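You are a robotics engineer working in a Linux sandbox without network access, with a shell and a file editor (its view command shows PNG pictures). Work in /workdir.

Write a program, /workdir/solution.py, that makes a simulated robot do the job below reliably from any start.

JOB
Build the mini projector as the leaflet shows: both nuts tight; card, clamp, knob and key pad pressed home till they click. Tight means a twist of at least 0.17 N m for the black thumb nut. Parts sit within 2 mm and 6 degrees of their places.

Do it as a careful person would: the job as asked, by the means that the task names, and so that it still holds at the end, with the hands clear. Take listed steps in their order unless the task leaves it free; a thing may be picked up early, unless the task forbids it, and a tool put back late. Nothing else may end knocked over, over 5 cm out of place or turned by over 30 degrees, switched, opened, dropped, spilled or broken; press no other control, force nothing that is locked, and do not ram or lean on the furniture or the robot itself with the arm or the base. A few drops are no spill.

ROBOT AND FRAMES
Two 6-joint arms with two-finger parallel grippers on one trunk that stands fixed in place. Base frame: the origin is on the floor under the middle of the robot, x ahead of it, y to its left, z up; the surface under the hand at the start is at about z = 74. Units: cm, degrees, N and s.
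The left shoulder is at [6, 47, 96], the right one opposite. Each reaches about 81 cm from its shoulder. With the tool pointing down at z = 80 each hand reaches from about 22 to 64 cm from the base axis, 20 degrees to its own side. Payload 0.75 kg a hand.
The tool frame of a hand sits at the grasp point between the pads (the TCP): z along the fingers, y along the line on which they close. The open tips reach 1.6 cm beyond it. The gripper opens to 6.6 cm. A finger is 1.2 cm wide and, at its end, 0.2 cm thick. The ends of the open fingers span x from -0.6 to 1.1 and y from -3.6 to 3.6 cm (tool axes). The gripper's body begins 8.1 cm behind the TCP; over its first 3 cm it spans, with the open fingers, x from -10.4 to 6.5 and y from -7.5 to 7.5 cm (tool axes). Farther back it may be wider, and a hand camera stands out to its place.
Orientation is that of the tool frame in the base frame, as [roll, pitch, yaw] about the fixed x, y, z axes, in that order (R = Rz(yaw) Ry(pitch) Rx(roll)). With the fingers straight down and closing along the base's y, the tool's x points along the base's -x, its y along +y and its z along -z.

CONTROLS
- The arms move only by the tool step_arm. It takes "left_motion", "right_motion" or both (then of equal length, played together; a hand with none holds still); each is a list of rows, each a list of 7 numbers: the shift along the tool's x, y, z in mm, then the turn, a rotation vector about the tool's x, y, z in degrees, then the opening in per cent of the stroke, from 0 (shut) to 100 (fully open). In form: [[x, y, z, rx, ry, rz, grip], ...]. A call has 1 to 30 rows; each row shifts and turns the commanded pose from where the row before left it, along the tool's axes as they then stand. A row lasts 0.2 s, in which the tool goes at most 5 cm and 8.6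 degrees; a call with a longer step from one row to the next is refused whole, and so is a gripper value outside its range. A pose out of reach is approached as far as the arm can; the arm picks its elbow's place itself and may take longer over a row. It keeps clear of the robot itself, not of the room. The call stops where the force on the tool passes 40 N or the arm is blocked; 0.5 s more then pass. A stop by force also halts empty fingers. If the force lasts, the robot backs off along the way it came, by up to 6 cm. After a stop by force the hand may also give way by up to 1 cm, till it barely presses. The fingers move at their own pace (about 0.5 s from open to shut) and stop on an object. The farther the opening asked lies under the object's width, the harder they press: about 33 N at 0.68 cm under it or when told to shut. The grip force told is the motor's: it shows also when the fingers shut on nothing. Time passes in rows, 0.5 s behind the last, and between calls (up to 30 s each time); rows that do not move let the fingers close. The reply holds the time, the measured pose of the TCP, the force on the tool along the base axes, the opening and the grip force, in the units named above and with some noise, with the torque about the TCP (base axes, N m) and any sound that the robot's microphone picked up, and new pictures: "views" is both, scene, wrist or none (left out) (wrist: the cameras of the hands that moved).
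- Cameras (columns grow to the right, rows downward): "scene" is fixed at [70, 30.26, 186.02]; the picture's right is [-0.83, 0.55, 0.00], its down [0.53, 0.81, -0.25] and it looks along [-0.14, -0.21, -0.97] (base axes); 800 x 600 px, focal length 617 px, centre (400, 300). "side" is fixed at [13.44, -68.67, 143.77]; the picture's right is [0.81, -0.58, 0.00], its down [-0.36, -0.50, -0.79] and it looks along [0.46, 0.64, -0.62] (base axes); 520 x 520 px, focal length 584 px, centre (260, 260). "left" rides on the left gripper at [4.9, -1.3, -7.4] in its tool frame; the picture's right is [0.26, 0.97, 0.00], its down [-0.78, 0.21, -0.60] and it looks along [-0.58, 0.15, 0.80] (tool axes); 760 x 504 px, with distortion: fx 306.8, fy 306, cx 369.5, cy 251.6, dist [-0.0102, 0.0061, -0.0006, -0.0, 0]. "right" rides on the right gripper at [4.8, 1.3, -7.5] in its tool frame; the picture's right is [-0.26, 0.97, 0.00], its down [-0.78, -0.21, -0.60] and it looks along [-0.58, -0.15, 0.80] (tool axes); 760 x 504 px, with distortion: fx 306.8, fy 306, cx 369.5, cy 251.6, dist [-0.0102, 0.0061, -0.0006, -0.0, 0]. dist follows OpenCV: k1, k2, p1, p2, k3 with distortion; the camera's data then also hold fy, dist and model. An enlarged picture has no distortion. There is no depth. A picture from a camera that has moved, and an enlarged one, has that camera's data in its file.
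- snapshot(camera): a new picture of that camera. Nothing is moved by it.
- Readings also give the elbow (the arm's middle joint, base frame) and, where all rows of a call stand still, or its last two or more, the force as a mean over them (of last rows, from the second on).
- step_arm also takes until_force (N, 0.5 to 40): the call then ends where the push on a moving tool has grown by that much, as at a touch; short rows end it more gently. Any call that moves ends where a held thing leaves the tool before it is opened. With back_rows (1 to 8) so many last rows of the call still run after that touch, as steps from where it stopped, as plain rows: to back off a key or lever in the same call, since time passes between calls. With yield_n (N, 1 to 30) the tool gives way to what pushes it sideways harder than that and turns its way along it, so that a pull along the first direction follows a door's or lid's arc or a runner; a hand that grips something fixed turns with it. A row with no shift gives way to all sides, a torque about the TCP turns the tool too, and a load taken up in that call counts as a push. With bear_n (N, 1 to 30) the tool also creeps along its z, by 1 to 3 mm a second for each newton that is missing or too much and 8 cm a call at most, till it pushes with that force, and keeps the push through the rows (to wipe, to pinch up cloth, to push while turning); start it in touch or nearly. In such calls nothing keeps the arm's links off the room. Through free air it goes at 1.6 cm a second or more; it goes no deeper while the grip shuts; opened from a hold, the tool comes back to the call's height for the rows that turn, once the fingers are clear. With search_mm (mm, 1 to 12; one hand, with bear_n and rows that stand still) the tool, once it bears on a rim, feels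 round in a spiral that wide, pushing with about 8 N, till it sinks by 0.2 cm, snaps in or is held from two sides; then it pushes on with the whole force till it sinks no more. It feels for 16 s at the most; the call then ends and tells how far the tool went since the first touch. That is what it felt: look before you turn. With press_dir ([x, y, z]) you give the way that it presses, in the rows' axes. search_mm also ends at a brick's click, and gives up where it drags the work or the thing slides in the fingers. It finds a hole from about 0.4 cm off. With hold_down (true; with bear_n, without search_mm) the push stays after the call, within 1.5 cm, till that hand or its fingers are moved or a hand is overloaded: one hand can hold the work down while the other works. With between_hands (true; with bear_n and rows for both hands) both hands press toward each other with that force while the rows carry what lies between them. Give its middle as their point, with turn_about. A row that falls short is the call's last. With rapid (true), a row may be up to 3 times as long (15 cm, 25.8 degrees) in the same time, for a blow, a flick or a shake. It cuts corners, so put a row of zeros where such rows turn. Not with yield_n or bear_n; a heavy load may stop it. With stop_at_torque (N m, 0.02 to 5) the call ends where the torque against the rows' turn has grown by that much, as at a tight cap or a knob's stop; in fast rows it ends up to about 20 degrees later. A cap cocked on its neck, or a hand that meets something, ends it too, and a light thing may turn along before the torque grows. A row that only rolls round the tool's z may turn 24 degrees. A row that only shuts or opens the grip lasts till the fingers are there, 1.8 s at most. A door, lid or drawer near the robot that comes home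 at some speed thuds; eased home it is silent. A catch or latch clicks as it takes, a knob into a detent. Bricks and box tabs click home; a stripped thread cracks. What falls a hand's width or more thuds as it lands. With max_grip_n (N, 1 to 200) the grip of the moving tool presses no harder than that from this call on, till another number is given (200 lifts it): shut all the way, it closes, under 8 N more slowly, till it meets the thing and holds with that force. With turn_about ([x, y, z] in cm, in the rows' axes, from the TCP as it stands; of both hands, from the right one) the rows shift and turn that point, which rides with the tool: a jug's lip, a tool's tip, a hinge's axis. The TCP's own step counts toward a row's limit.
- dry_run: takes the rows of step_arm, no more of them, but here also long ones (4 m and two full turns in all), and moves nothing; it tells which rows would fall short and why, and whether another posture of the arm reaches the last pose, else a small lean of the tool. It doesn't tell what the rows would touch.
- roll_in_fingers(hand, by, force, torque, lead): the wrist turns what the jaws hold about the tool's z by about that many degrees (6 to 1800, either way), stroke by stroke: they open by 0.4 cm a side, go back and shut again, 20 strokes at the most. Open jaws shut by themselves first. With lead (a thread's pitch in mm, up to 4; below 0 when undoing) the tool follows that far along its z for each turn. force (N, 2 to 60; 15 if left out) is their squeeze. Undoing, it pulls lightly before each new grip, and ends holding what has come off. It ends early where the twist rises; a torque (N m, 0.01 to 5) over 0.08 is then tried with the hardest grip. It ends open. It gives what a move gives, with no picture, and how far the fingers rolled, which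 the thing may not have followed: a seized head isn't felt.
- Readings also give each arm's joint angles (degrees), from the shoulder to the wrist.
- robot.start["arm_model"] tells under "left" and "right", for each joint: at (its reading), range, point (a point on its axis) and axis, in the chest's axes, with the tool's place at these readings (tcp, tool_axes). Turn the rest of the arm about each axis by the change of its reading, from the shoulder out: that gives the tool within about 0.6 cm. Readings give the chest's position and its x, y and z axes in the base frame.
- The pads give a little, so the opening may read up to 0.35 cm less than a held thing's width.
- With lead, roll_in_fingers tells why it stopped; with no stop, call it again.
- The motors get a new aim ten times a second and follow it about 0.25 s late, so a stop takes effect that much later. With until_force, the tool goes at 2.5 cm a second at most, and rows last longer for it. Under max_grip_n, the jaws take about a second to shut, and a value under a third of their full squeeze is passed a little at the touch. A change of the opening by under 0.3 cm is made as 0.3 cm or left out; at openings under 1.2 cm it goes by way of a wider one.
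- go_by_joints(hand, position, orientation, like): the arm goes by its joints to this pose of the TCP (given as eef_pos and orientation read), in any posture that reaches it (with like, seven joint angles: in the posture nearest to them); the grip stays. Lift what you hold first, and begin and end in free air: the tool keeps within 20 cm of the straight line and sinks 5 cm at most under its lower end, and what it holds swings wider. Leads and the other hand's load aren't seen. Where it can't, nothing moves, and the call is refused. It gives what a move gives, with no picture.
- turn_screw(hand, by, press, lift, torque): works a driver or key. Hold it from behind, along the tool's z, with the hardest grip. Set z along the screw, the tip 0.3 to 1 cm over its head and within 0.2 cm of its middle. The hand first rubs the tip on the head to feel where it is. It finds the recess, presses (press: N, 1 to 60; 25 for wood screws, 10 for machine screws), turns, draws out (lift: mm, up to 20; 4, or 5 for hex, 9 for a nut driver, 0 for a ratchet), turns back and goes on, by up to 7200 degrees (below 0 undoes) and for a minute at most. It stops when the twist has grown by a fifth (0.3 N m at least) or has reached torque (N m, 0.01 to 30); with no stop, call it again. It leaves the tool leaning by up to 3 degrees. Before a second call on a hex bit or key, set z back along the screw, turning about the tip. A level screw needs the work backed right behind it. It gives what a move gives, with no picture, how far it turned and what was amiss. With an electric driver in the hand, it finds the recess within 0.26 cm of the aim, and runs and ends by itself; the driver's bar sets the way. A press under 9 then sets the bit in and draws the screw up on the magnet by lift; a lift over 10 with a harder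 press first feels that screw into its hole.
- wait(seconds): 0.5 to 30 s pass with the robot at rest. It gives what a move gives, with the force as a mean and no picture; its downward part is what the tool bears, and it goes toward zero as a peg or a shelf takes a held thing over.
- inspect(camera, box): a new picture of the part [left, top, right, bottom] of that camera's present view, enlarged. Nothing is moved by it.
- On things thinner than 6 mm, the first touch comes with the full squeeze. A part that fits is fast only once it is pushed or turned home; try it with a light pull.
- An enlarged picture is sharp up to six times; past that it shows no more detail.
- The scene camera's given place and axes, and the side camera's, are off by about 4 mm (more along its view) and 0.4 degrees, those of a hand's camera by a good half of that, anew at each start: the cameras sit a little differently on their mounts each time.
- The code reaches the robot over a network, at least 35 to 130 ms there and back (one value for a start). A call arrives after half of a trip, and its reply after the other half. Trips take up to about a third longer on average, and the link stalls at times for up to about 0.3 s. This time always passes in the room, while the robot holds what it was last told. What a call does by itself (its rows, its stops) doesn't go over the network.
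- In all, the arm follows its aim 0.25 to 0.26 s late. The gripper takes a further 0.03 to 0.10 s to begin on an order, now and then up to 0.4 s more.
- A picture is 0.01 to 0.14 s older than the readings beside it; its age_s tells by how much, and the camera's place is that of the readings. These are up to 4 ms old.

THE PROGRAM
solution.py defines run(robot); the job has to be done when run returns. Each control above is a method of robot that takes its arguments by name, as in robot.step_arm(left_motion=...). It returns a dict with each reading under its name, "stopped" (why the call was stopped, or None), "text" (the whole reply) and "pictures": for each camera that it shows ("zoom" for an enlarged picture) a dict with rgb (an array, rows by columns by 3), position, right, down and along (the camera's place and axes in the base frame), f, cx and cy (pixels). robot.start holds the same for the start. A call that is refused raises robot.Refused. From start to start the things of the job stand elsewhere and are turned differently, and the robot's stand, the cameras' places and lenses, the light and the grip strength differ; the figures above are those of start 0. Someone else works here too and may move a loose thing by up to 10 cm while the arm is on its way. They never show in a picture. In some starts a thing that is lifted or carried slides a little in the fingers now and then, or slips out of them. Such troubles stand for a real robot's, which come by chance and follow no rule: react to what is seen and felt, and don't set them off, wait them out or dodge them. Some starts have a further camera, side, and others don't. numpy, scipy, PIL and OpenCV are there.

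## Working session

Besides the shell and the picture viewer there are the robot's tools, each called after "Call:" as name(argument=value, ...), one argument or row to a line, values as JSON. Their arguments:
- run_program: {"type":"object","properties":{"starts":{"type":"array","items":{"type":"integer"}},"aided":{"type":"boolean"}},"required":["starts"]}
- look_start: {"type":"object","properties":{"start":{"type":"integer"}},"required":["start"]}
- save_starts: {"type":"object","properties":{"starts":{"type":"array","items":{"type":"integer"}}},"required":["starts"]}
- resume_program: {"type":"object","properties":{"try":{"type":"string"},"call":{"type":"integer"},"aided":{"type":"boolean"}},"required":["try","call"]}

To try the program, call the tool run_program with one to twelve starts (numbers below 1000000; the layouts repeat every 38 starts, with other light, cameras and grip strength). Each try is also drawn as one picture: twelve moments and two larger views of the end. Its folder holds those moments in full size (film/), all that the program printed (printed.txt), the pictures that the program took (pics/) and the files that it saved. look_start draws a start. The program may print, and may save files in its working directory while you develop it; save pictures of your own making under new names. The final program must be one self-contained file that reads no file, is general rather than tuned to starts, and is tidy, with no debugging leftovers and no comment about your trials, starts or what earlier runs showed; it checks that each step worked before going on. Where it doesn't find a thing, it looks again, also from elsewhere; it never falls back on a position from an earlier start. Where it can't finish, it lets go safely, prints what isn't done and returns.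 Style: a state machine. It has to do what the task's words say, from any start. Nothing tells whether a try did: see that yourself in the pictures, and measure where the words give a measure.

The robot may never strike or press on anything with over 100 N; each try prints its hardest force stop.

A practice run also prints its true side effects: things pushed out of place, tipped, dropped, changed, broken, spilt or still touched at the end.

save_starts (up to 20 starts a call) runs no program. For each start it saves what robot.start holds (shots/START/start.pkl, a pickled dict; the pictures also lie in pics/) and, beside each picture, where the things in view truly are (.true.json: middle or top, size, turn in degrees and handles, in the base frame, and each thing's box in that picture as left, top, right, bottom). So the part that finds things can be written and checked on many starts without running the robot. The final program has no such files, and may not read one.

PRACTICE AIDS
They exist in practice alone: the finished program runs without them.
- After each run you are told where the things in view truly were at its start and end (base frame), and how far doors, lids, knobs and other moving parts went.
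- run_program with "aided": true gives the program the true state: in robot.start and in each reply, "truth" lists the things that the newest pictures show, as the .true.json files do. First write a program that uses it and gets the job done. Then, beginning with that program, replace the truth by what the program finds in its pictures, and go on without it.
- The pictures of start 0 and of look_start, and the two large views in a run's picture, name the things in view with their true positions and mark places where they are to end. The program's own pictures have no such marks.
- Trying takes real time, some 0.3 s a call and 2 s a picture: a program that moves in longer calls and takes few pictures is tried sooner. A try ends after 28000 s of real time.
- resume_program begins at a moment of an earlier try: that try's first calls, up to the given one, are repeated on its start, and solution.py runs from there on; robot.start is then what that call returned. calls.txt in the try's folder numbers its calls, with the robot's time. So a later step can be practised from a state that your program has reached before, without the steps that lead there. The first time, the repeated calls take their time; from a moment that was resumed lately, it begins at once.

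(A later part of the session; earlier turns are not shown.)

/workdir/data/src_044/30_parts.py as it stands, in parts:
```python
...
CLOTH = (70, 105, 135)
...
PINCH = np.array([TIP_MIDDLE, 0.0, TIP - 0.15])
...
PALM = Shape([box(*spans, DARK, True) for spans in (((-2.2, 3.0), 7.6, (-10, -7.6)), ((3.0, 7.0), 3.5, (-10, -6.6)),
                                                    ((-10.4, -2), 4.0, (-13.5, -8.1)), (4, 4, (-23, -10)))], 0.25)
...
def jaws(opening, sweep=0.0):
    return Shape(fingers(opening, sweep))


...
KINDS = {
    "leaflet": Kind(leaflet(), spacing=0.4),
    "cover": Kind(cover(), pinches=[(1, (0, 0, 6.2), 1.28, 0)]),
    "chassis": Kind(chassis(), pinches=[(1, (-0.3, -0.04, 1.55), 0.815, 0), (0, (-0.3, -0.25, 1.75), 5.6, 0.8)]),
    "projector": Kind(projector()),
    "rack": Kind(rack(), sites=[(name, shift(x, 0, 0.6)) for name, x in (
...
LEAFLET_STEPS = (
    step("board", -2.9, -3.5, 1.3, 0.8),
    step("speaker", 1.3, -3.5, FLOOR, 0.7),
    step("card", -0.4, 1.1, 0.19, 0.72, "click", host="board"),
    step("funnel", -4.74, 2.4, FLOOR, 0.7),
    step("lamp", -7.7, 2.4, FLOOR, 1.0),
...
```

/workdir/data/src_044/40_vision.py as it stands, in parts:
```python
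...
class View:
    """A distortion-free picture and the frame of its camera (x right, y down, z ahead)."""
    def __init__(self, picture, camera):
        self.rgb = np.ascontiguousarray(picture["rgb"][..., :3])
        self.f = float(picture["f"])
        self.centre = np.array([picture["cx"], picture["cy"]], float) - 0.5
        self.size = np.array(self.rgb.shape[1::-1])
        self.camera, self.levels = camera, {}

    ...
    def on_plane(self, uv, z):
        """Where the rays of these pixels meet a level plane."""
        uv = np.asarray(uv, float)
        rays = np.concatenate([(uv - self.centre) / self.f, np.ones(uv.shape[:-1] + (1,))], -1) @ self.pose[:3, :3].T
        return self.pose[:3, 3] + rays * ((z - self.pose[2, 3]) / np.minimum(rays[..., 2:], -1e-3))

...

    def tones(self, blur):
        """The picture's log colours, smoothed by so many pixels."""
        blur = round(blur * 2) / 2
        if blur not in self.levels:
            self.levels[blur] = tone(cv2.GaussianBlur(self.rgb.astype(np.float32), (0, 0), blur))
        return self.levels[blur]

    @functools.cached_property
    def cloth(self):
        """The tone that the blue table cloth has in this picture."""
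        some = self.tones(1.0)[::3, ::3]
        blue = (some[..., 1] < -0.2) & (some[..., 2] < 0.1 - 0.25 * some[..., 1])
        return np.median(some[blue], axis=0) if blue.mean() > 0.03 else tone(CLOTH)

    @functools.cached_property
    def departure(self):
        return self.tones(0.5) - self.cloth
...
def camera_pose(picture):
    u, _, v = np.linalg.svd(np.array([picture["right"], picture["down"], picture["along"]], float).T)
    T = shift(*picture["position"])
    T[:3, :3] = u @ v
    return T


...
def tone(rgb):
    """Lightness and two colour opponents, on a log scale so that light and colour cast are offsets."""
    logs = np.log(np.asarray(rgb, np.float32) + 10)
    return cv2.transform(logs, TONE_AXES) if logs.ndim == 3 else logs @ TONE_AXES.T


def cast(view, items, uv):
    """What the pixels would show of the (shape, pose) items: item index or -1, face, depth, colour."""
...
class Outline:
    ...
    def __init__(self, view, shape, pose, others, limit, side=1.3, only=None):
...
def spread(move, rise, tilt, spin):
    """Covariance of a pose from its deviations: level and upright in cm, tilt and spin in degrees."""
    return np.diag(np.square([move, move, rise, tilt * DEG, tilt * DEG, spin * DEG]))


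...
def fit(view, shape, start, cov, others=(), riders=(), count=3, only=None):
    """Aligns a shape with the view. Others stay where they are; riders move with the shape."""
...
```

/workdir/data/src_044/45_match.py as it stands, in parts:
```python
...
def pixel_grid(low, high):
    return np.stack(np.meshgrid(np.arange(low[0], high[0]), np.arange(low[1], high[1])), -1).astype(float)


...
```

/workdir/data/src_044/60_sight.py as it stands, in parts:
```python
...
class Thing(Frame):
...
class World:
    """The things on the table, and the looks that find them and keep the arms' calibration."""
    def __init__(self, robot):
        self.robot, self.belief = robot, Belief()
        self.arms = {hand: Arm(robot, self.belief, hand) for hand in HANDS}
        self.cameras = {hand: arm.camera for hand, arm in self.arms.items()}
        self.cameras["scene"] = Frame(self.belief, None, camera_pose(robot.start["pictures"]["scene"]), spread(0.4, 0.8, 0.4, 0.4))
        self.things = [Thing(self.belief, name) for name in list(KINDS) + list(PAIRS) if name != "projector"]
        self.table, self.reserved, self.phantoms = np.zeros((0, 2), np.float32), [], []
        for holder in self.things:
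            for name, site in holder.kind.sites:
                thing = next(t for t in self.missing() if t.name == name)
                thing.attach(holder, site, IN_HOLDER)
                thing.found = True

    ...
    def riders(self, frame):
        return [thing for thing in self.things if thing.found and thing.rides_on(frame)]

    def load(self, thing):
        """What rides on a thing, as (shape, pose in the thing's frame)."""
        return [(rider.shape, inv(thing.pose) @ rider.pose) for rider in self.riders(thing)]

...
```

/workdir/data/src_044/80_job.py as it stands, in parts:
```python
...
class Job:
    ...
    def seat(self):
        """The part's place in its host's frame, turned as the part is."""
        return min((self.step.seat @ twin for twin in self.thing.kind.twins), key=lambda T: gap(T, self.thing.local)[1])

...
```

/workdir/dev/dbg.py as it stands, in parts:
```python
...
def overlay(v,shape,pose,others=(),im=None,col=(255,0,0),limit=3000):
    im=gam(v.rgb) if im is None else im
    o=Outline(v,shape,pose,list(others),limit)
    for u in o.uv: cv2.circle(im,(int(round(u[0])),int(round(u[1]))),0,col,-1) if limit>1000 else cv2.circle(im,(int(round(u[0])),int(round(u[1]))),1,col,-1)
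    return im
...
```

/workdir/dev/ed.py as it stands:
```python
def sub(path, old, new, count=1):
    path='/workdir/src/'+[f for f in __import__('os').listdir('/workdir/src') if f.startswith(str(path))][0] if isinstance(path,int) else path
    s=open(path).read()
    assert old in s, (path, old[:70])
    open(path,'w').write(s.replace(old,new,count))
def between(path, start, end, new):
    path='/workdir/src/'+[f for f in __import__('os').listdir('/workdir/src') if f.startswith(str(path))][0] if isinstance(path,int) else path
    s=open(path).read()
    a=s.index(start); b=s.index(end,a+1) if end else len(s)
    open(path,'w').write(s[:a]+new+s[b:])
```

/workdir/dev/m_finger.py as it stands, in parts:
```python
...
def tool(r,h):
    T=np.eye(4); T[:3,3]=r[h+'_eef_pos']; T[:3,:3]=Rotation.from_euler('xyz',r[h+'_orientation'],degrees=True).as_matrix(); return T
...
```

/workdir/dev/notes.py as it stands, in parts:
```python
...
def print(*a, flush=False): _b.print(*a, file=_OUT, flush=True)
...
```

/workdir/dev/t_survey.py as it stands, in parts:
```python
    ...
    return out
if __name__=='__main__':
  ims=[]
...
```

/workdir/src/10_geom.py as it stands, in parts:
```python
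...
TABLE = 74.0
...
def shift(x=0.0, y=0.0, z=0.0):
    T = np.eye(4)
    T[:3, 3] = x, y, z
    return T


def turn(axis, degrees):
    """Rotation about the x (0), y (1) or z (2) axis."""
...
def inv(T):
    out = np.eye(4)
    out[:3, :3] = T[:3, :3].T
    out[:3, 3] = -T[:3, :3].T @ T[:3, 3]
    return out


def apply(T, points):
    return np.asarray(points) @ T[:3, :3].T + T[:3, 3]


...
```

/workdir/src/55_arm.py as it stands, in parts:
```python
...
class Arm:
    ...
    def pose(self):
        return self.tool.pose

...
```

```bash
cd /workdir; sed -n 152,256p src/80_job.py | cut -c1-220; sed -n 44,100p src/40_vision.py
```

```text
    # -- finding things

    def calibrate(self):
        """A hand looks at a large thing from several sides, which shows the errors of its joints and camera."""
        arm = self.arm
        large = [t for t in self.world.things if t.known and t.kind.large and t.name != "leaflet" and not t.parent]
        target = min(large, key=lambda t: np.linalg.norm(t.centre - SHOULDER[arm.hand]) - 15 * (t is self.chassis), default=None)
        for swing, distance in ((-70, 27), (0, 29), (70, 24)) if target else ():
            if self.peer(arm, target.centre, distance, swing):
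                view = self.world.view(arm.hand)
                self.world.measure_fingers(view, arm)
                for thing in sorted(large, key=lambda t: t is not target):
                    if view.inside(view.project(thing.centre), 40) and np.linalg.norm(thing.centre - target.centre) < 30:
                        self.world.measure(view, thing, WIDE, 0.35)
        arm.calibrated = True
        return self.choose

    def survey(self):
        """Both arms stand aside and the scene camera looks the table over."""
        for arm in self.arms.values():
            self.park(arm)
        self.seek("scene")
        for thing in self.world.things:
            thing.sought = False
        return self.sweep if self.needed() else self.choose

    def seek(self, eye):
        self.world.discover(eye)
        for thing in self.needed():
            if thing.lost and not thing.found:
                self.world.rummage(eye, thing)

    def needed(self):
        """The things still to be worked with whose place is not known."""
        names = {step.name for step in self.steps} | {self.chassis.name}
        return [thing for thing in self.world.things if (thing.name in names or thing.sought) and not thing.known and not thing.seated]

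    def sweep(self):
        """The hands look for what the scene camera could not see."""
        for x, y in ((21, 14), (21, -14), (21, 38), (21, -36), (49, 25), (49, -25), (66, 18), (66, -18), (64, 50), (62, -42)):
            self.take_over("left" if y > 0 else "right")
            if not self.arm.calibrated:
                self.calibrate()
            if self.peer(self.arm, np.array([x, y, TABLE]), 32, math.copysign(min(70, 4 * (55 - abs(y))), y) * (x < 30)):
                self.seek(self.arm.hand)
            if not self.needed():
                return self.choose
        self.world.phantoms = []
        for thing in self.needed():
            if not thing.found:
                self.world.forget(thing)
        raise Trouble("cannot find the " + ", ".join(thing.name for thing in self.needed()))

    def examine(self):
        """Looks at a part from close by and from several sides, till one of the ways in which it may lie stands out."""
        thing, looks, rivals = self.thing, [], [(1.0, Fit(self.thing.pose, spread(0.2, 0.2, 4, 5)))]
        self.take_over(min(HANDS, key=lambda hand: np.linalg.norm(thing.centre - SHOULDER[hand])))
        if not self.arm.calibrated:
            return self.calibrate
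        for swing, distance, slope in VIEWPOINTS:
            unclear = len(looks) < 2 or len(looks) < 5 and len(rivals) > 1 and rivals[1][0] > 0.76 * rivals[0][0]
            if unclear and self.peer(self.arm, thing.centre, distance + 6 * thing.kind.large, swing, slope):
                look = self.world.glimpse(self.close_view(), thing)
                if in_sight(*look, thing.shape, thing.pose):
                    looks.append(look)
                    rivals = self.world.reconsider(looks, thing, rivals)
        if not rivals or thing.lost and not looks:
            self.lose(thing)
        thing.doubtful = False
        return self.choose

    def lose(self, thing):
        """Gives up the place where a thing was believed to be, and looks round it."""
        self.world.phantoms += [] if thing.kind.large else [(thing.name, thing.centre[:2])]
        self.world.forget(thing)
        self.world.discover(self.arm.hand)
        raise Trouble("the %s is not where it was" % thing.name)

    # -- deciding

    def choose(self):
        """Picks the next errand: clearing the bench, setting the chassis there, or the leaflet's next step."""
        if not self.steps or self.troubles >= MOST_TROUBLES:
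            return self.let_go if self.holding else self.finish
        if self.needed():
            return self.survey
        if self.turned is not None:
            self.take_over(self.leg.hand)
            return self.screw
        doubtful = [thing for thing in self.world.things if thing.doubtful and thing.known]
        if doubtful and not self.holding:
            self.thing, self.leg = doubtful[0], None
            return self.examine
        legs = self.carry_on() if self.holding else self.prepare() or self.next_step()
        if not legs:
            if self.holding:
                return self.let_go
            self.thing.doubtful, self.leg = True, None
            raise Trouble("no way to take the " + self.thing.name)
        self.leg = legs[0]
        note("plan", self, legs)
        self.take_over(self.leg.hand)
        self.arm.heard = ""
        return self.carry if self.holding else self.approach if self.arm.calibrated else self.calibrate

    def shrunk(self, factor):
        rgb = cv2.resize(self.rgb, None, fx=factor, fy=factor, interpolation=cv2.INTER_AREA)
        cx, cy = (self.centre + 0.5) * factor
        return View({"rgb": rgb, "f": self.f * factor, "cx": cx, "cy": cy}, self.camera)

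    def tones(self, blur):
        """The picture's log colours, smoothed by so many pixels."""
        blur = round(blur * 2) / 2
        if blur not in self.levels:
            self.levels[blur] = tone(cv2.GaussianBlur(self.rgb.astype(np.float32), (0, 0), blur))
        return self.levels[blur]

    def cloth(self):
        """The tone that the blue table cloth has in this picture."""
        some = self.tones(1.0)[::3, ::3]
        blue = (some[..., 1] < -0.2) & (some[..., 2] < 0.1 - 0.25 * some[..., 1])
        return np.median(some[blue], axis=0) if blue.mean() > 0.03 else tone(CLOTH)

    def departure(self):
        return self.tones(0.5) - self.cloth

    def table(self):
        """The corners, in the base frame, of as much of the table as the view shows."""
        cloth = (np.linalg.norm(self.departure[..., 1:], axis=2) < 0.16).astype(np.uint8)
        cloth = cv2.morphologyEx(cloth, cv2.MORPH_OPEN, np.ones((7, 7), np.uint8))
        _, labels, stats, _ = cv2.connectedComponentsWithStats(cloth)
        wide = 1 + np.flatnonzero(stats[1:, 4] >= 0.15 * stats[1:, 4].max(initial=1))
        rows, columns = np.nonzero(np.isin(labels, wide)[::2, ::2])
        points = self.on_plane(2.0 * np.c_[columns, rows], TABLE)[:, :2] if len(rows) else np.zeros((0, 2))
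        points = points[np.abs(points - (50, 0)).max(1) < 80].astype(np.float32)
        return cv2.convexHull(points)[:, 0] if len(points) else points

    def lookup(self, uv, blur):
        flat = uv.reshape(len(uv), -1, 2).astype(np.float32)
        found = cv2.remap(self.tones(blur), flat, None, cv2.INTER_LINEAR, borderMode=cv2.BORDER_REPLICATE)
        return found.reshape(uv.shape[:-1] + (3,))


def camera_pose(picture):
    u, _, v = np.linalg.svd(np.array([picture["right"], picture["down"], picture["along"]], float).T)
    T = shift(*picture["position"])
    T[:3, :3] = u @ v
    return T


TONE_AXES = np.array([[0.45, 0.45, 0.45], [0.9, 0.0, -0.9], [-0.55, 1.1, -0.55]], np.float32)


def tone(rgb):
    """Lightness and two colour opponents, on a log scale so that light and colour cast are offsets."""
    logs = np.log(np.asarray(rgb, np.float32) + 10)
    return cv2.transform(logs, TONE_AXES) if logs.ndim == 3 else logs @ TONE_AXES.T
```

```bash
cd /workdir/dev; export OMP_NUM_THREADS=1 OPENBLAS_NUM_THREADS=1; cat t_survey.py | cut -c1-220; cat fake.py | cut -c1-200; cat > t_cloth.py <<'E'
from lib import *
import json,sys
def pic(f):
    d=json.load(open(f.replace('.png','.json'))); d['rgb']=cv2.imread(f)[...,::-1].copy(); return d
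if __name__=='__main__':
    p=pic(sys.argv[1]); print({k:v for k,v in p.items() if k!='rgb'})
E
python t_cloth.py ../runs/046_start39/pics/004_zoom.png; head -c 600 lib.py
```

```text
from fake import *
import lib,sys,time
NAMES={'projector chassis':'chassis','finned lamp block':'lamp','reflector funnel':'funnel','grooved lens plate':'white plate','orange heat filter':'orange plate','blue picture panel':'blue plate','green framed mirror':'
LOG=[]
lib.note=lambda *a:LOG.append(a[:2]+a[3:])
def check(w,s):
    out=[]
    for t in things(s):
        c=[x for x in w.things if x.name==NAMES[t['name']] and x.known]
        if not c: continue
        x=min(c,key=lambda x:np.linalg.norm(x.centre-t['centre'])); e=np.linalg.norm(x.centre-t['centre']); per=360/(len(x.kind.twins) if x.name!='lens' else 1)
        a=(heading(x.pose)-t['yaw']+per/2)%per-per/2
        if e>1.2 or (abs(a)>6 and x.name!='nut'): out.append('%s %.1f %.0f'%(x.name,e,a))
    return out
if __name__=='__main__':
  ims=[]
  for s in map(int,sys.argv[1].split(',')):
    r=Fake(s); w=World(r); LOG.clear()
    for h in HANDS: w.arms[h].follow(r.q[h])
    t=time.time(); w.discover('scene'); print(s,'%.1fs'%(time.time()-t),r.n,'missing',[t.name for t in w.missing()],'bad',check(w,s))
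    print('  ',' '.join('%s %.2f'%(a[1],a[3]) for a in LOG if a[0]=='enter'))
    if len(sys.argv)>2:
        for a in LOG:
            if a[0]=='guess' and a[2].merit>.2: print('    ',a[1],a[2].pose[:2,3].round(0),round(heading(a[2].pose)),'%.2f %.2f %.2f'%(a[2].merit,a[3],a[4]))
    v=w.view('scene'); im=gam(v.rgb)
    for t in w.things:
        if t.known: overlay(v,t.shape,t.pose,im=im)
    ims.append(im)
  sheet(ims,2)
from dbg import *
class Fake:
    """offline robot: scene snapshots/zooms from a stored mosaic"""
    Refused=RuntimeError
    def __init__(s,n):
        d=f'/workdir/data/survey_start{n}'; L=pickle.load(open(d+'/log.pkl','rb')); s.start=L['start']; s.q=L['q']
        fs=sorted(glob.glob(d+'/pics/*zoom.png')); s.P=P=[load(f) for f in fs]; T=[p['rgb'].astype(np.float32) for p in P[:16]]
        A=[];b=[]
        for j in range(4):
            for i in range(4):
                k=4*j+i
                for k2,e1,e2 in ((k+1,T[k][:,-2:],T[(k+1)%16][:,:2]) if i<3 else (None,)*3,(k+4,T[k][-2:],T[(k+4)%16][:2]) if j<3 else (None,)*3):
                    if k2: r=np.zeros(16); r[k]=1; r[k2]=-1; A.append(r); b.append(np.log(e2.mean((0,1))/e1.mean((0,1))))
        g=np.exp(np.linalg.lstsq(np.array(A),np.array(b),rcond=None)[0])
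        s.M=np.vstack([np.hstack([(T[4*j+i]*g[4*j+i]).clip(0,255).astype(np.uint8) for i in range(4)]) for j in range(4)]); s.n=0
    def inspect(s,camera,box):
        l,t,r,b=box; p=dict(s.P[0]); k=800/(r-l); s.n+=1
        p.update(rgb=cv2.resize(s.M[4*t:4*b,4*l:4*r],(800,int(round((b-t)*k))),interpolation=cv2.INTER_AREA if k<4 else cv2.INTER_LINEAR),f=p['f']/4*k,cx=(400-l)*k,cy=(300-t)*k)
        return dict(pictures=dict(zoom=p),text="")
{'position': [-7.16, -10.63, 210.11], 'right': [0.4964, -0.8681, 0.0], 'down': [-0.8021, -0.4587, -0.3824], 'along': [0.3319, 0.1898, -0.924], 'f': 824.2, 'cx': 400.0, 'cy': 300.0, 'age_s': 0.095}
import glob as _g
for _f in sorted(_g.glob('/workdir/src/[0-9]*.py')):
    exec(compile(open(_f).read(),_f,'exec'),globals())
```

View /workdir/runs/046_start39/pics/004_zoom.png

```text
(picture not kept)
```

```bash
cd /workdir/dev; export OMP_NUM_THREADS=1 OPENBLAS_NUM_THREADS=1; cat > t_cloth.py <<'E'
from lib import *
import json,sys,glob,os
def pic(f):
    d=json.load(open(f.replace('.png','.json'))); d['rgb']=cv2.imread(f)[...,::-1].copy(); return d
def view(f):
    p=pic(f); return View(p,types.SimpleNamespace(pose=camera_pose(p)))
if __name__=='__main__':
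    print('CLOTH',tone(CLOTH).round(2))
    for run in sys.argv[1:]:
        fs=sorted(glob.glob('../runs/%s/pics/*.png'%run),key=lambda f:int(os.path.basename(f).split('_')[0])); g={}
        for f in fs[::3]+fs[:5]:
            v=view(f); k='scene' if v.pose[2,3]>150 else 'side' if 'side' in f else 'hand'
            g.setdefault(k,[]).append(v.cloth)
        for k,c in g.items():
            c=np.array(c); print(run,k,len(c),'median',np.median(c,0).round(2),'R-B pct',np.percentile(c[:,1],[0,10,50,90,100]).round(2),'G pct',np.percentile(c[:,2],[0,10,50,90,100]).round(2))
E
python t_cloth.py 046_start39 045_start115 045_start113 045_start120; python - <<'E'
from t_cloth import *
v=view('../runs/046_start39/pics/004_zoom.png'); t=v.tones(1.0)
print('est',v.cloth,'cloth',t[100,250],t[500,600],'ledge',t[520,300],'wall',t[60,700],'cover',t[300,540],'green',t[100,100])
E
```

```text
CLOTH [ 6.35 -0.54  0.07]
046_start39 scene 52 median [ 6.35 -0.68  0.07] R-B pct [-0.74 -0.72 -0.68 -0.28 -0.22] G pct [0.03 0.04 0.07 0.08 0.08]
046_start39 hand 96 median [ 6.3  -0.47  0.03] R-B pct [-0.52 -0.51 -0.47 -0.36 -0.31] G pct [-0.    0.01  0.03  0.04  0.1 ]
045_start115 scene 22 median [ 6.52 -0.45  0.04] R-B pct [-0.47 -0.46 -0.45 -0.45 -0.4 ] G pct [0.02 0.03 0.04 0.04 0.04]
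045_start115 side 2 median [ 6.45 -0.52  0.03] R-B pct [-0.52 -0.52 -0.52 -0.52 -0.52] G pct [0.03 0.03 0.03 0.03 0.03]
045_start115 hand 55 median [ 6.56 -0.48  0.03] R-B pct [-0.53 -0.51 -0.48 -0.46 -0.41] G pct [0.02 0.03 0.03 0.04 0.05]
045_start113 scene 24 median [ 6.23 -0.29  0.05] R-B pct [-0.35 -0.3  -0.29 -0.28 -0.24] G pct [0.05 0.05 0.05 0.05 0.06]
045_start113 hand 54 median [ 6.24 -0.39  0.06] R-B pct [-0.43 -0.41 -0.39 -0.35 -0.34] G pct [0.05 0.05 0.06 0.07 0.07]
045_start120 scene 23 median [ 6.3  -0.56  0.04] R-B pct [-0.58 -0.56 -0.56 -0.54 -0.48] G pct [0.04 0.04 0.04 0.05 0.05]
045_start120 hand 55 median [ 6.63 -0.54  0.05] R-B pct [-0.64 -0.61 -0.54 -0.5  -0.44] G pct [0.02 0.04 0.05 0.05 0.06]
est [ 6.364001   -0.29216218  0.04486427] cloth [ 6.384507   -0.7088182   0.08418667] [ 6.330328   -0.68655175  0.08044092] ledge [ 5.8331914  -0.26803175  0.01946108] wall [ 7.2558413  -0.22457655  0.0444965 ] cover [ 7.3655124  -0.20253362  0.04145008] green [ 5.728972   -0.80300635  0.3204657 ]
```

Call:
save_starts(
  starts=[40,41,42,43,44,45,46,47,48,49,50,51,52,53,54,55,56,57,58,59],
)

```text
shots/40: start.pkl, pics/000_scene.true.json, pics/000_right.true.json, pics/000_left.true.json, pics/000_side.true.json
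shots/41: start.pkl, pics/000_scene.true.json, pics/000_right.true.json, pics/000_left.true.json, pics/000_side.true.json
shots/42: start.pkl, pics/000_scene.true.json, pics/000_right.true.json, pics/000_left.true.json, pics/000_side.true.json
shots/43: start.pkl, pics/000_scene.true.json, pics/000_right.true.json, pics/000_left.true.json, pics/000_side.true.json
shots/44: start.pkl, pics/000_scene.true.json, pics/000_right.true.json, pics/000_left.true.json, pics/000_side.true.json
shots/45: start.pkl, pics/000_scene.true.json, pics/000_right.true.json, pics/000_left.true.json, pics/000_side.true.json
shots/46: start.pkl, pics/000_scene.true.json, pics/000_right.true.json, pics/000_left.true.json, pics/000_side.true.json
shots/47: start.pkl, pics/000_scene.true.json, pics/000_right.true.json, pics/000_left.true.json, pics/000_side.true.json
shots/48: start.pkl, pics/000_scene.true.json, pics/000_right.true.json, pics/000_left.true.json, pics/000_side.true.json
shots/49: start.pkl, pics/000_scene.true.json, pics/000_right.true.json, pics/000_left.true.json, pics/000_side.true.json
shots/50: start.pkl, pics/000_scene.true.json, pics/000_right.true.json, pics/000_left.true.json, pics/000_side.true.json
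shots/51: start.pkl, pics/000_scene.true.json, pics/000_right.true.json, pics/000_left.true.json, pics/000_side.true.json
shots/52: start.pkl, pics/000_scene.true.json, pics/000_right.true.json, pics/000_left.true.json, pics/000_side.true.json
shots/53: start.pkl, pics/000_scene.true.json, pics/000_right.true.json, pics/000_left.true.json, pics/000_side.true.json
shots/54: start.pkl, pics/000_scene.true.json, pics/000_right.true.json, pics/000_left.true.json, pics/000_side.true.json
shots/55: start.pkl, pics/000_scene.true.json, pics/000_right.true.json, pics/000_left.true.json, pics/000_side.true.json
shots/56: start.pkl, pics/000_scene.true.json, pics/000_right.true.json, pics/000_left.true.json, pics/000_side.true.json
shots/57: start.pkl, pics/000_scene.true.json, pics/000_right.true.json, pics/000_left.true.json, pics/000_side.true.json
shots/58: start.pkl, pics/000_scene.true.json, pics/000_right.true.json, pics/000_left.true.json, pics/000_side.true.json
shots/59: start.pkl, pics/000_scene.true.json, pics/000_right.true.json, pics/000_left.true.json, pics/000_side.true.json
```

```bash
cd /workdir/dev; export OMP_NUM_THREADS=1 OPENBLAS_NUM_THREADS=1; sed -n 1,44p ../src/40_vision.py; grep -n "View(" ../src/*.py | cut -c1-170; grep -n "\.cloth\|departure" ../src/*.py | cut -c1-150; cat > t_cloth2.py <<'E'
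from t_cloth import *
import pickle
rows=[]
for s in range(60):
    st=pickle.load(open('../shots/%d/start.pkl'%s,'rb'))
    for eye in ('scene','left','right'):
        p=st['pictures'][eye]; v=View(p,types.SimpleNamespace(pose=camera_pose(p)))
        uv=pixel_grid((0,0),v.size)[::4,::4].reshape(-1,2); pl=v.on_plane(uv,TABLE)
        m=(pl[:,0]>22)&(pl[:,0]<65)&(np.abs(pl[:,1])<45)
        t=v.tones(1.0)[::4,::4].reshape(-1,3)[m]
        q=t[np.argsort(t[:,1])[len(t)//6]] if len(t) else np.zeros(3)
        near=np.linalg.norm(t[:,1:]-q[1:],axis=1)<0.15
        c=np.median(t[near],0)
        rows.append((s,eye,m.mean(),near.mean(),c,v.cloth,np.percentile(t[:,1],95)))
for eye in ('scene','left','right'):
    r=[x for x in rows if x[1]==eye]
    print(eye,'region min %.2f'%min(x[2] for x in r),'share',np.percentile([x[3] for x in r],[0,5,50]).round(2),'RB',np.percentile([x[4][1] for x in r],[0,5,50,95,100]).round(2),'G',np.percentile([x[4][2] for x in r],[0,5,50,95,100]).round(2),'gap to grey',np.percentile([x[6]-x[4][1] for x in r],[0,5,50,100]).round(2))
for x in rows:
    if abs(x[4][1]-x[5][1])>0.06: print(x[0],x[1],'%.2f %.2f'%x[2:4],x[4].round(2),x[5].round(2))
E
python t_cloth2.py
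```

```text
# ---------------------------------------------------------------- pictures and model fitting

class View:
    """A distortion-free picture and the frame of its camera (x right, y down, z ahead)."""

    def __init__(self, picture, camera):
        self.rgb = np.ascontiguousarray(picture["rgb"][..., :3])
        self.f = float(picture["f"])
        self.centre = np.array([picture["cx"], picture["cy"]], float) - 0.5
        self.size = np.array(self.rgb.shape[1::-1])
        self.camera, self.levels = camera, {}

    @property
    def pose(self):
        return self.camera.pose

    def pixels(self, local):
        return local[..., :2] / np.maximum(local[..., 2:], 0.05) * self.f + self.centre

    def project(self, points):
        return self.pixels(apply(inv(self.pose), points))

    def inside(self, uv, margin=2):
        return ((uv >= margin) & (uv <= self.size - 1 - margin)).all(-1)

    def on_plane(self, uv, z):
        """Where the rays of these pixels meet a level plane."""
        uv = np.asarray(uv, float)
        rays = np.concatenate([(uv - self.centre) / self.f, np.ones(uv.shape[:-1] + (1,))], -1) @ self.pose[:3, :3].T
        return self.pose[:3, 3] + rays * ((z - self.pose[2, 3]) / np.minimum(rays[..., 2:], -1e-3))

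    def scale_at(self, point):
        """Pixels to the centimetre at this place."""
        return self.f / max(1.0, apply(inv(self.pose), point)[2])

    def frozen(self):
        """This view with its camera fixed where it now is."""
        view = copy.copy(self)
        view.camera = types.SimpleNamespace(pose=self.pose)
        return view

    def shrunk(self, factor):
../src/40_vision.py:47:        return View({"rgb": rgb, "f": self.f * factor, "cx": cx, "cy": cy}, self.camera)
../src/60_sight.py:113:            whole = View(picture, camera)
../src/60_sight.py:120:        return View(reply["pictures"]["zoom"], camera)
../src/80_job.py:402:        view = View(self.robot.start["pictures"][arm.hand], types.SimpleNamespace(pose=pose @ arm.mount))
../src/40_vision.py:64:    def departure(self):
../src/40_vision.py:65:        return self.tones(0.5) - self.cloth
../src/40_vision.py:70:        cloth = (np.linalg.norm(self.departure[..., 1:], axis=2) < 0.16).astype(np.uint8)
../src/45_match.py:5:def squash(departure):
../src/45_match.py:6:    """Colour departures pressed into the unit ball, with shade counting for little."""
../src/45_match.py:7:    departure = departure * np.array([0.22, 1, 1], np.float32)
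../src/45_match.py:8:    return departure / np.sqrt((departure ** 2).sum(-1, keepdims=True) + 0.09)
../src/45_match.py:31:        self.seen = squash(view.departure) * free[..., None]
../src/45_match.py:61:    error = squash(view.departure[rows, columns]) - squash(tone(colour[owner == 0]) - tone(CLOTH))
../src/46_hunt.py:21:    tones, maps = view.departure + tone(CLOTH), []
../src/46_hunt.py:108:    spill = (bare & (np.linalg.norm(view.departure[rows, columns, 1:], axis=1) > 0.19)).sum() / max(1, bare.sum(), 0.4 * len(bar
../src/60_sight.py:189:        cloth = np.linalg.norm(view.departure[..., 1:], axis=2) < 0.12
../src/60_sight.py:231:        marked = (np.linalg.norm(view.departure[..., 1:], axis=2) > 0.19) & self.free_pixels(view)
scene region min 0.19 share [0.   0.5  0.58] RB [-0.72 -0.56 -0.47 -0.38 -0.33] G [0.02 0.03 0.05 0.08 0.26] gap to grey [0.49 0.5  0.57 0.77]
left region min 0.07 share [0.47 0.5  0.59] RB [-0.64 -0.59 -0.48 -0.4  -0.39] G [0.03 0.04 0.06 0.08 0.1 ] gap to grey [0.47 0.5  0.76 0.83]
right region min 0.38 share [0.49 0.53 0.59] RB [-0.58 -0.57 -0.48 -0.39 -0.37] G [0.01 0.03 0.06 0.08 0.09] gap to grey [0.43 0.46 0.51 0.79]
39 scene 0.25 0.57 [ 6.42 -0.72  0.08] [ 6.26 -0.28  0.04]
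```

```bash
cd /workdir/dev; export OMP_NUM_THREADS=1 OPENBLAS_NUM_THREADS=1; python - <<'E'
from ed import *
sub(40,'''    def __init__(self, picture, camera):
        self.rgb''','''    def __init__(self, picture, camera, usual=None):
        self.rgb''')
sub(40,"self.camera, self.levels = camera, {}","self.camera, self.usual, self.levels = camera, usual, {}")
sub(40,'''"cx": cx, "cy": cy}, self.camera)''','''"cx": cx, "cy": cy}, self.camera, self.usual)''')
between(40,'''    @functools.cached_property
    def cloth(self):''','''    @functools.cached_property
    def departure''','''    def bluest(self):
        """The bluest tone of which the view shows much about the table's middle."""
        places = self.on_plane(pixel_grid((0, 0), self.size)[::4, ::4], TABLE)
        far = np.linalg.norm((places[..., :2] - (44, 0)) / (1, 2), axis=-1)
        some = self.tones(1.0)[::4, ::4][far <= np.percentile(far, 20)]
        return np.median(some[some[:, 1] <= np.percentile(some[:, 1], 35)], axis=0)

    @functools.cached_property
    def cloth(self):
        """The tone that the blue table cloth has in this picture, near its usual one under the camera's colour cast."""
        usual, some = self.bluest() if self.usual is None else self.usual, self.tones(1.0)[::3, ::3]
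        blue = np.linalg.norm((some - usual)[..., 1:], axis=2) < 0.17
        return np.median(some[blue], axis=0) if blue.mean() > 0.03 else usual

''')
sub(60,'''        self.things = [Thing(self.belief''','''        self.cloths = {eye: View(robot.start["pictures"][eye], camera).cloth for eye, camera in self.cameras.items()}
        self.things = [Thing(self.belief''')
sub(60,'return View(reply["pictures"]["zoom"], camera)','return View(reply["pictures"]["zoom"], camera, self.cloths[eye])')
E
sed -n 54,72p ../src/40_vision.py
cat > t_cloth2.py <<'E'
from t_cloth import *
import pickle
rows=[]
for s in range(60):
    st=pickle.load(open('../shots/%d/start.pkl'%s,'rb'))
    w=World(types.SimpleNamespace(start=st))
    for eye in ('scene','left','right'):
        p=st['pictures'][eye]; v=View(p,w.cameras[eye])
        uv=pixel_grid((0,0),v.size)[::4,::4].reshape(-1,2); pl=v.on_plane(uv,TABLE)
        m=(pl[:,0]>22)&(pl[:,0]<65)&(np.abs(pl[:,1])<45)
        t=v.tones(1.0)[::4,::4].reshape(-1,3)[m]; c=w.cloths[eye]
        rows.append((s,eye,(np.linalg.norm(t[:,1:]-c[1:],axis=1)<0.12).mean(),c,v.bluest()))
for eye in ('scene','left','right'):
    r=[x for x in rows if x[1]==eye]
    print(eye,'share',np.percentile([x[2] for x in r],[0,5,50]).round(2),'RB',np.percentile([x[3][1] for x in r],[0,5,50,95,100]).round(2),'G',np.percentile([x[3][2] for x in r],[0,5,50,95,100]).round(2),'bluest-cloth',np.percentile([np.linalg.norm((x[3]-x[4])[1:]) for x in r],[50,95,100]).round(2))
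E
python t_cloth2.py
```

```text
        return self.levels[blur]

    def bluest(self):
        """The bluest tone of which the view shows much about the table's middle."""
        places = self.on_plane(pixel_grid((0, 0), self.size)[::4, ::4], TABLE)
        far = np.linalg.norm((places[..., :2] - (44, 0)) / (1, 2), axis=-1)
        some = self.tones(1.0)[::4, ::4][far <= np.percentile(far, 20)]
        return np.median(some[some[:, 1] <= np.percentile(some[:, 1], 35)], axis=0)

    def cloth(self):
        """The tone that the blue table cloth has in this picture, near its usual one under the camera's colour cast."""
        usual, some = self.bluest() if self.usual is None else self.usual, self.tones(1.0)[::3, ::3]
        blue = np.linalg.norm((some - usual)[..., 1:], axis=2) < 0.17
        return np.median(some[blue], axis=0) if blue.mean() > 0.03 else usual

    def departure(self):
        return self.tones(0.5) - self.cloth
scene share [0.45 0.5  0.58] RB [-0.72 -0.56 -0.47 -0.39 -0.34] G [0.02 0.03 0.05 0.08 0.08] bluest-cloth [0.01 0.02 0.04]
left share [0.47 0.5  0.58] RB [-0.63 -0.58 -0.47 -0.4  -0.4 ] G [0.03 0.04 0.06 0.08 0.1 ] bluest-cloth [0.02 0.03 0.04]
right share [0.48 0.52 0.59] RB [-0.58 -0.56 -0.48 -0.39 -0.37] G [0.01 0.03 0.06 0.08 0.09] bluest-cloth [0.03 0.05 0.05]
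```

```bash
cd /workdir/dev; export OMP_NUM_THREADS=1 OPENBLAS_NUM_THREADS=1; grep -n "^def " dbg.py; grep -n "def overlay" -A10 dbg.py | cut -c1-200; sed -n 296,330p ../src/30_parts.py | cut -c1-200; grep -n "def hand_items" -A5 ../src/55_arm.py; grep -n "self.mount\|PINCH =\|TIP" ../src/*.py | cut -c1-200 | head -20; sed -n 1,96p ../src/30_parts.py | grep -n "def chassis" -A34 | cut -c1-220
```

```text
5:def gam(im,g=0.65): return (255*(im/255.)**g).astype(np.uint8)
6:def ortho(v,T,xr,yr,z,res=0.015,grid=1.0):
16:def render(v,items,step=2):
19:def overlay(v,shape,pose,others=(),im=None,col=(255,0,0),limit=3000):
24:def cropv(im,v,P,r,n=330):
27:def tpose(t): return shift(t['centre'][0],t['centre'][1],t['foot_top_z'][0] if 'foot_top_z' in t else 74)@turn(2,t['yaw'])
29:def V(p,pose=None): return View(p,types.SimpleNamespace(pose=camera_pose(p) if pose is None else pose))
19:def overlay(v,shape,pose,others=(),im=None,col=(255,0,0),limit=3000):
20-    im=gam(v.rgb) if im is None else im
21-    o=Outline(v,shape,pose,list(others),limit)
22-    for u in o.uv: cv2.circle(im,(int(round(u[0])),int(round(u[1]))),0,col,-1) if limit>1000 else cv2.circle(im,(int(round(u[0])),int(round(u[1]))),1,col,-1)
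23-    return im
24-def cropv(im,v,P,r,n=330):
25-    u,w=v.project(P); s=v.f*r/np.linalg.norm(P-v.pose[:3,3])
26-    return cv2.warpAffine(im,np.array([[2*s/n,0,u-s],[0,2*s/n,w-s]]),(n,n),flags=cv2.WARP_INVERSE_MAP|cv2.INTER_LINEAR)
27-def tpose(t): return shift(t['centre'][0],t['centre'][1],t['foot_top_z'][0] if 'foot_top_z' in t else 74)@turn(2,t['yaw'])
28-import types
29-def V(p,pose=None): return View(p,types.SimpleNamespace(pose=camera_pose(p) if pose is None else pose))
Step = collections.namedtuple("Step", "name host seat depth finish")


def step(name, x, y, z, depth, finish=None, yaw=0, host="chassis"):
    """A part's seat in its host's frame, and how far it slides down its guides."""
    return Step(name, host, shift(x, y, z) @ turn(2, yaw), depth, finish)


LEAFLET_STEPS = (
    step("board", -2.9, -3.5, 1.3, 0.8),
    step("speaker", 1.3, -3.5, FLOOR, 0.7),
    step("card", -0.4, 1.1, 0.19, 0.72, "click", host="board"),
    step("funnel", -4.74, 2.4, FLOOR, 0.7),
    step("lamp", -7.7, 2.4, FLOOR, 1.0),
    step("orange plate", -1.0, 2.4, FLOOR, 1.6),
    step("white plate", -2.4, 2.4, FLOOR, 1.6),
    step("white plate", 1.8, 2.4, FLOOR, 1.6),
    step("blue plate", 0.4, 2.4, FLOOR, 1.6),
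    step("fan", -6.6, -3.3, FLOOR, 1.2),
    step("mirror", 5.8, 2.4, FLOOR, 1.6, yaw=45),
    step("lens", *LENS_SEAT, 0.8),
    step("clamp", 5.8, -2.1, FLOOR, 0.9, "click"),
    step("cover", 0, 0, RIM, 1.2),
    step("nut", *POSTS[0], RIM + LID, 1.0, "screw", host="projector"),
    step("nut", *POSTS[1], RIM + LID, 1.0, "screw", host="projector"),
    step("keypad", -3.0, 3.9, RIM + LID, 0.5, "click", host="projector"),
    step("knob", 5.8, -3.4, RIM + LID, 0.9, "click", host="projector"),
)
60:    def hand_items(self):
61-        return [(jaws(round(self.opening, 1)), self.pose), (PALM, self.pose)]
62-
63-    def link_items(self):
64-        frames = link_frames(self.hand, self.joints.read)
65-        return [(UPPER_LINK, frames[1]), (FORE_LINK, frames[2])]
../src/30_parts.py:12:TIP, TIP_MIDDLE, FULL_OPENING = 1.6, 0.36, 6.6
../src/30_parts.py:13:PINCH = np.array([TIP_MIDDLE, 0.0, TIP - 0.15])
../src/30_parts.py:169:        return [(a, side * (opening / 2 + b), z) for a in x for b in (0.09 * (TIP - z), outer + sweep / 2)]
../src/30_parts.py:176:        solids += [Solid(section(side, TIP, (-0.143, 0.855), 0.109) + waist, DARK), Solid(waist + root, DARK, True),
../src/55_arm.py:45:        self.mount = inv(pose_of(robot.start, hand)) @ camera_pose(robot.start["pictures"][hand])
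../src/55_arm.py:46:        self.camera = Frame(belief, self.tool, self.mount, spread(0.2, 0.25, 0.15, 0.15))
../src/55_arm.py:202:    def miss(self, pose, point=(0, 0, TIP)):
../src/70_plan.py:8:    (-0.143, 0, TIP), (0.855, 0, TIP), (-2.8, 3.3, -5), (2.9, 3.3, -4.6), (-2.2, 7.6, -7.6), (3, 7.6, -7.6), (7, 3.5, -6.6), (-10.4, 4, -8.1))])
../src/80_job.py:540:        pose = shift(*apply(self.host.pose, self.step.seat[:3, 3])) @ turn(0, 180) @ shift(z=-TIP - 0.55)
../src/80_job.py:609:                        @ shift(-TIP_MIDDLE, 0, -TIP) for lean in (0, 10, 20) for half in (0, 180)), key=lambda T: strain(arm.hand, T))
41:def chassis():
42-    solids = [box(9.1, 5.8, (0, FLOOR), (71, 71, 73))]
43-    for T in (np.eye(4), turn(2, 180)):
44-        solids += [box(9.5, (5.82, 6.2), (0, RIM), GREY).moved(T), box((9.12, 9.5), 5.82, (0, RIM), GREY).moved(T)]
45-    for x, y, half_x, half_y, top in ((-7.7, 2.4, 1.035, 2.535, 1.8), (-4.74, 2.4, 1.335, 2.535, 1.5),
46-                                      (3.7, -2.1, 0.335, 0.635, 1.7), (7.9, -2.1, 0.335, 0.635, 1.7),
47-                                      (1.3, -3.5, 1.135, 1.535, 1.5), (-6.6, -3.3, 0.635, 2.035, 2.0)):
48-        solids += pocket(shift(x, y), half_x, half_y, 0.275, (FLOOR, top), LEAD, GREY)
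49-    solids += plate_guides(shift(-0.3, 2.4), (-2.1, -0.7, 0.7, 2.1), 2.535)
50-    solids += plate_guides(shift(5.8, 2.4) @ turn(2, 45), (0,), 2.835)
51-    for y in (-3.475, -4.715):
52-        solids += saddle(shift(5.8, y), (FLOOR, 1.9, 3.4), GREY)
53-    for x, y in ((-4.8, -4.9), (-1.0, -2.6)):
54-        solids += [disc(0.45, (FLOOR, 1.3), GREY, x, y, 16), lathe([(0.2, 1.3), (0.2, 1.95), (0.11, 2.1)], GREY, x, y, 10)]
55-    solids += [disc(0.3, (FLOOR, 1.3), GREY, x, y, 14) for x, y in ((-4.8, -2.1), (-1.0, -4.9))]
56-    return solids + posts()
57-
58-
59-def lamp():
60-    metal = (165, 168, 175)
61-    solids = [box(1, 2.5, (0, 0.35), metal), box((0.52, 0.9), 2.49, (0.35, 4.4), metal),
62-              box((0.52, 0.9), 1.19, (4.4, 4.41), YELLOW), box((0.9, 0.95), 1.0, (1.33, 3.33), WHITE),
63-              box((0.9, 0.98), 0.6, (1.73, 2.93), YELLOW), box((-0.85, 0.52), 2.38, (0.35, 3.6), (55, 57, 62), True)]
64-    return solids + [box((-1, 0.52), 0.1, (0.35, 4.4), metal).moved(shift(0, 0.597 * i)) for i in range(-4, 5)]
65-
66-
67-def funnel():
68-    horn = [(x, s * y, 2.35 + t * z) for x, y, z in ((0.81, 2.22, 1.79), (-1.3, 0.91, 0.92)) for s in (1, -1) for t in (1, -1)]
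69-    return [box(1.3, 2.5, (0, 0.27), DARK), box((0.81, 1.28), 2.48, (0.27, 4.4), DARK), Solid(horn, (190, 195, 200)),
70-            box((1.28, 1.29), 2.02, (0.63, 4.07), WHITE)]
71-
72-
73-def board():
74-    solids = [box(2.4, 1.9, (0, 0.19), (40, 105, 55)), box(1.0, (-1.5, 0.1), (0.19, 1.97), (190, 190, 192))]
75-    solids += pocket(shift(-0.4, 1.1), 1.125, 0.325, 0.26, (0.19, 0.905), LEAD, (200, 195, 175))
```

```bash
cd /workdir/dev; export OMP_NUM_THREADS=1 OPENBLAS_NUM_THREADS=1; cat > t_fan.py <<'E'
from dbg import *
from t_cloth import view as vw
D='/workdir/data/pics_045_115/%03d_zoom.png'
mount=shift(4.9,-1.3,-7.4); mount[:3,:3]=camera_pose(dict(right=[.26,.97,0],down=[-.78,.21,-.6],along=[-.58,.15,.8],position=[0,0,0]))[:3,:3]
S={}; riders=[]
for st in LEAFLET_STEPS[:9]:
    T=st.seat if st.host=='chassis' else LEAFLET_STEPS[0].seat@st.seat
    riders.append((KINDS[st.name].shape,T))
ch=KINDS['chassis'].shape; fan=KINDS['fan'].shape; seat=LEAFLET_STEPS[9].seat
if __name__=='__main__':
  C=shift(31.5,19.1,74)@turn(2,-86); ims=[]; local=None
  for n in (323,325,333,335,343,345,352,354,363,367):
    v=vw(D%n); tool=v.pose@inv(mount); hand=[(jaws(3.9 if n<367 else 4.6),tool),(PALM,tool)]
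    f=max((fit(v,ch,C,spread(*p),hand,riders) for p in ((0.7,0.5,2,2),(0.3,0.3,1,1))),key=lambda f:f.merit); C=f.pose
    t=inv(C@seat)@tool
    print(n,'chassis %.2f'%f.merit,C[:3,3].round(1),'pinch in seat frame',apply(t,PINCH).round(2),'tool z',t[:3,2].round(2), 'read z %.2f'%tool[2,3])
    im=overlay(v,ch,C,hand+[(s,C@T) for s,T in riders]); overlay(v,fan,C@seat,[],im=im,col=(0,255,0)); ims.append(cv2.resize(im,(500,332),interpolation=cv2.INTER_AREA))
  while len(ims)%3: ims.append(ims[0]*0)
  cv2.imwrite('/tmp/s.png',np.vstack([np.hstack(ims[i:i+3]) for i in range(0,len(ims),3)])[...,::-1])
E
python t_fan.py
```

```text
323 chassis 0.57 [32.3 18.6 73.8] pinch in seat frame [ 0.12 -0.06 11.4 ] tool z [-0.21  0.   -0.98] read z 87.27
325 chassis 0.52 [32.2 18.6 73.7] pinch in seat frame [-0.06  0.12  5.25] tool z [-0.24 -0.01 -0.97] read z 81.03
333 chassis 0.51 [32.2 18.6 73.7] pinch in seat frame [0.09 0.03 4.2 ] tool z [-0.22  0.08 -0.97] read z 80.00
335 chassis 0.51 [32.2 18.5 73.8] pinch in seat frame [0.14 0.35 5.32] tool z [-0.21  0.09 -0.97] read z 81.16
343 chassis 0.53 [32.2 18.5 73.7] pinch in seat frame [1.84 0.15 4.35] tool z [-0.19  0.07 -0.98] read z 80.15
345 chassis 0.54 [32.3 18.5 73.8] pinch in seat frame [2.03 0.31 5.27] tool z [-0.19  0.07 -0.98] read z 81.08
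352 chassis 0.55 [32.2 18.5 73.8] pinch in seat frame [2.19 0.24 4.47] tool z [-0.2   0.12 -0.97] read z 80.29
354 chassis 0.59 [32.2 18.4 73.8] pinch in seat frame [2.34 0.35 5.44] tool z [-0.18  0.15 -0.97] read z 81.23
363 chassis 0.51 [32.2 18.5 73.7] pinch in seat frame [2.31 0.35 4.02] tool z [-0.22  0.12 -0.97] read z 79.78
367 chassis 0.51 [32.3 18.5 73.8] pinch in seat frame [ 2.69 -0.09  9.12] tool z [-0.23  0.12 -0.97] read z 84.96
```

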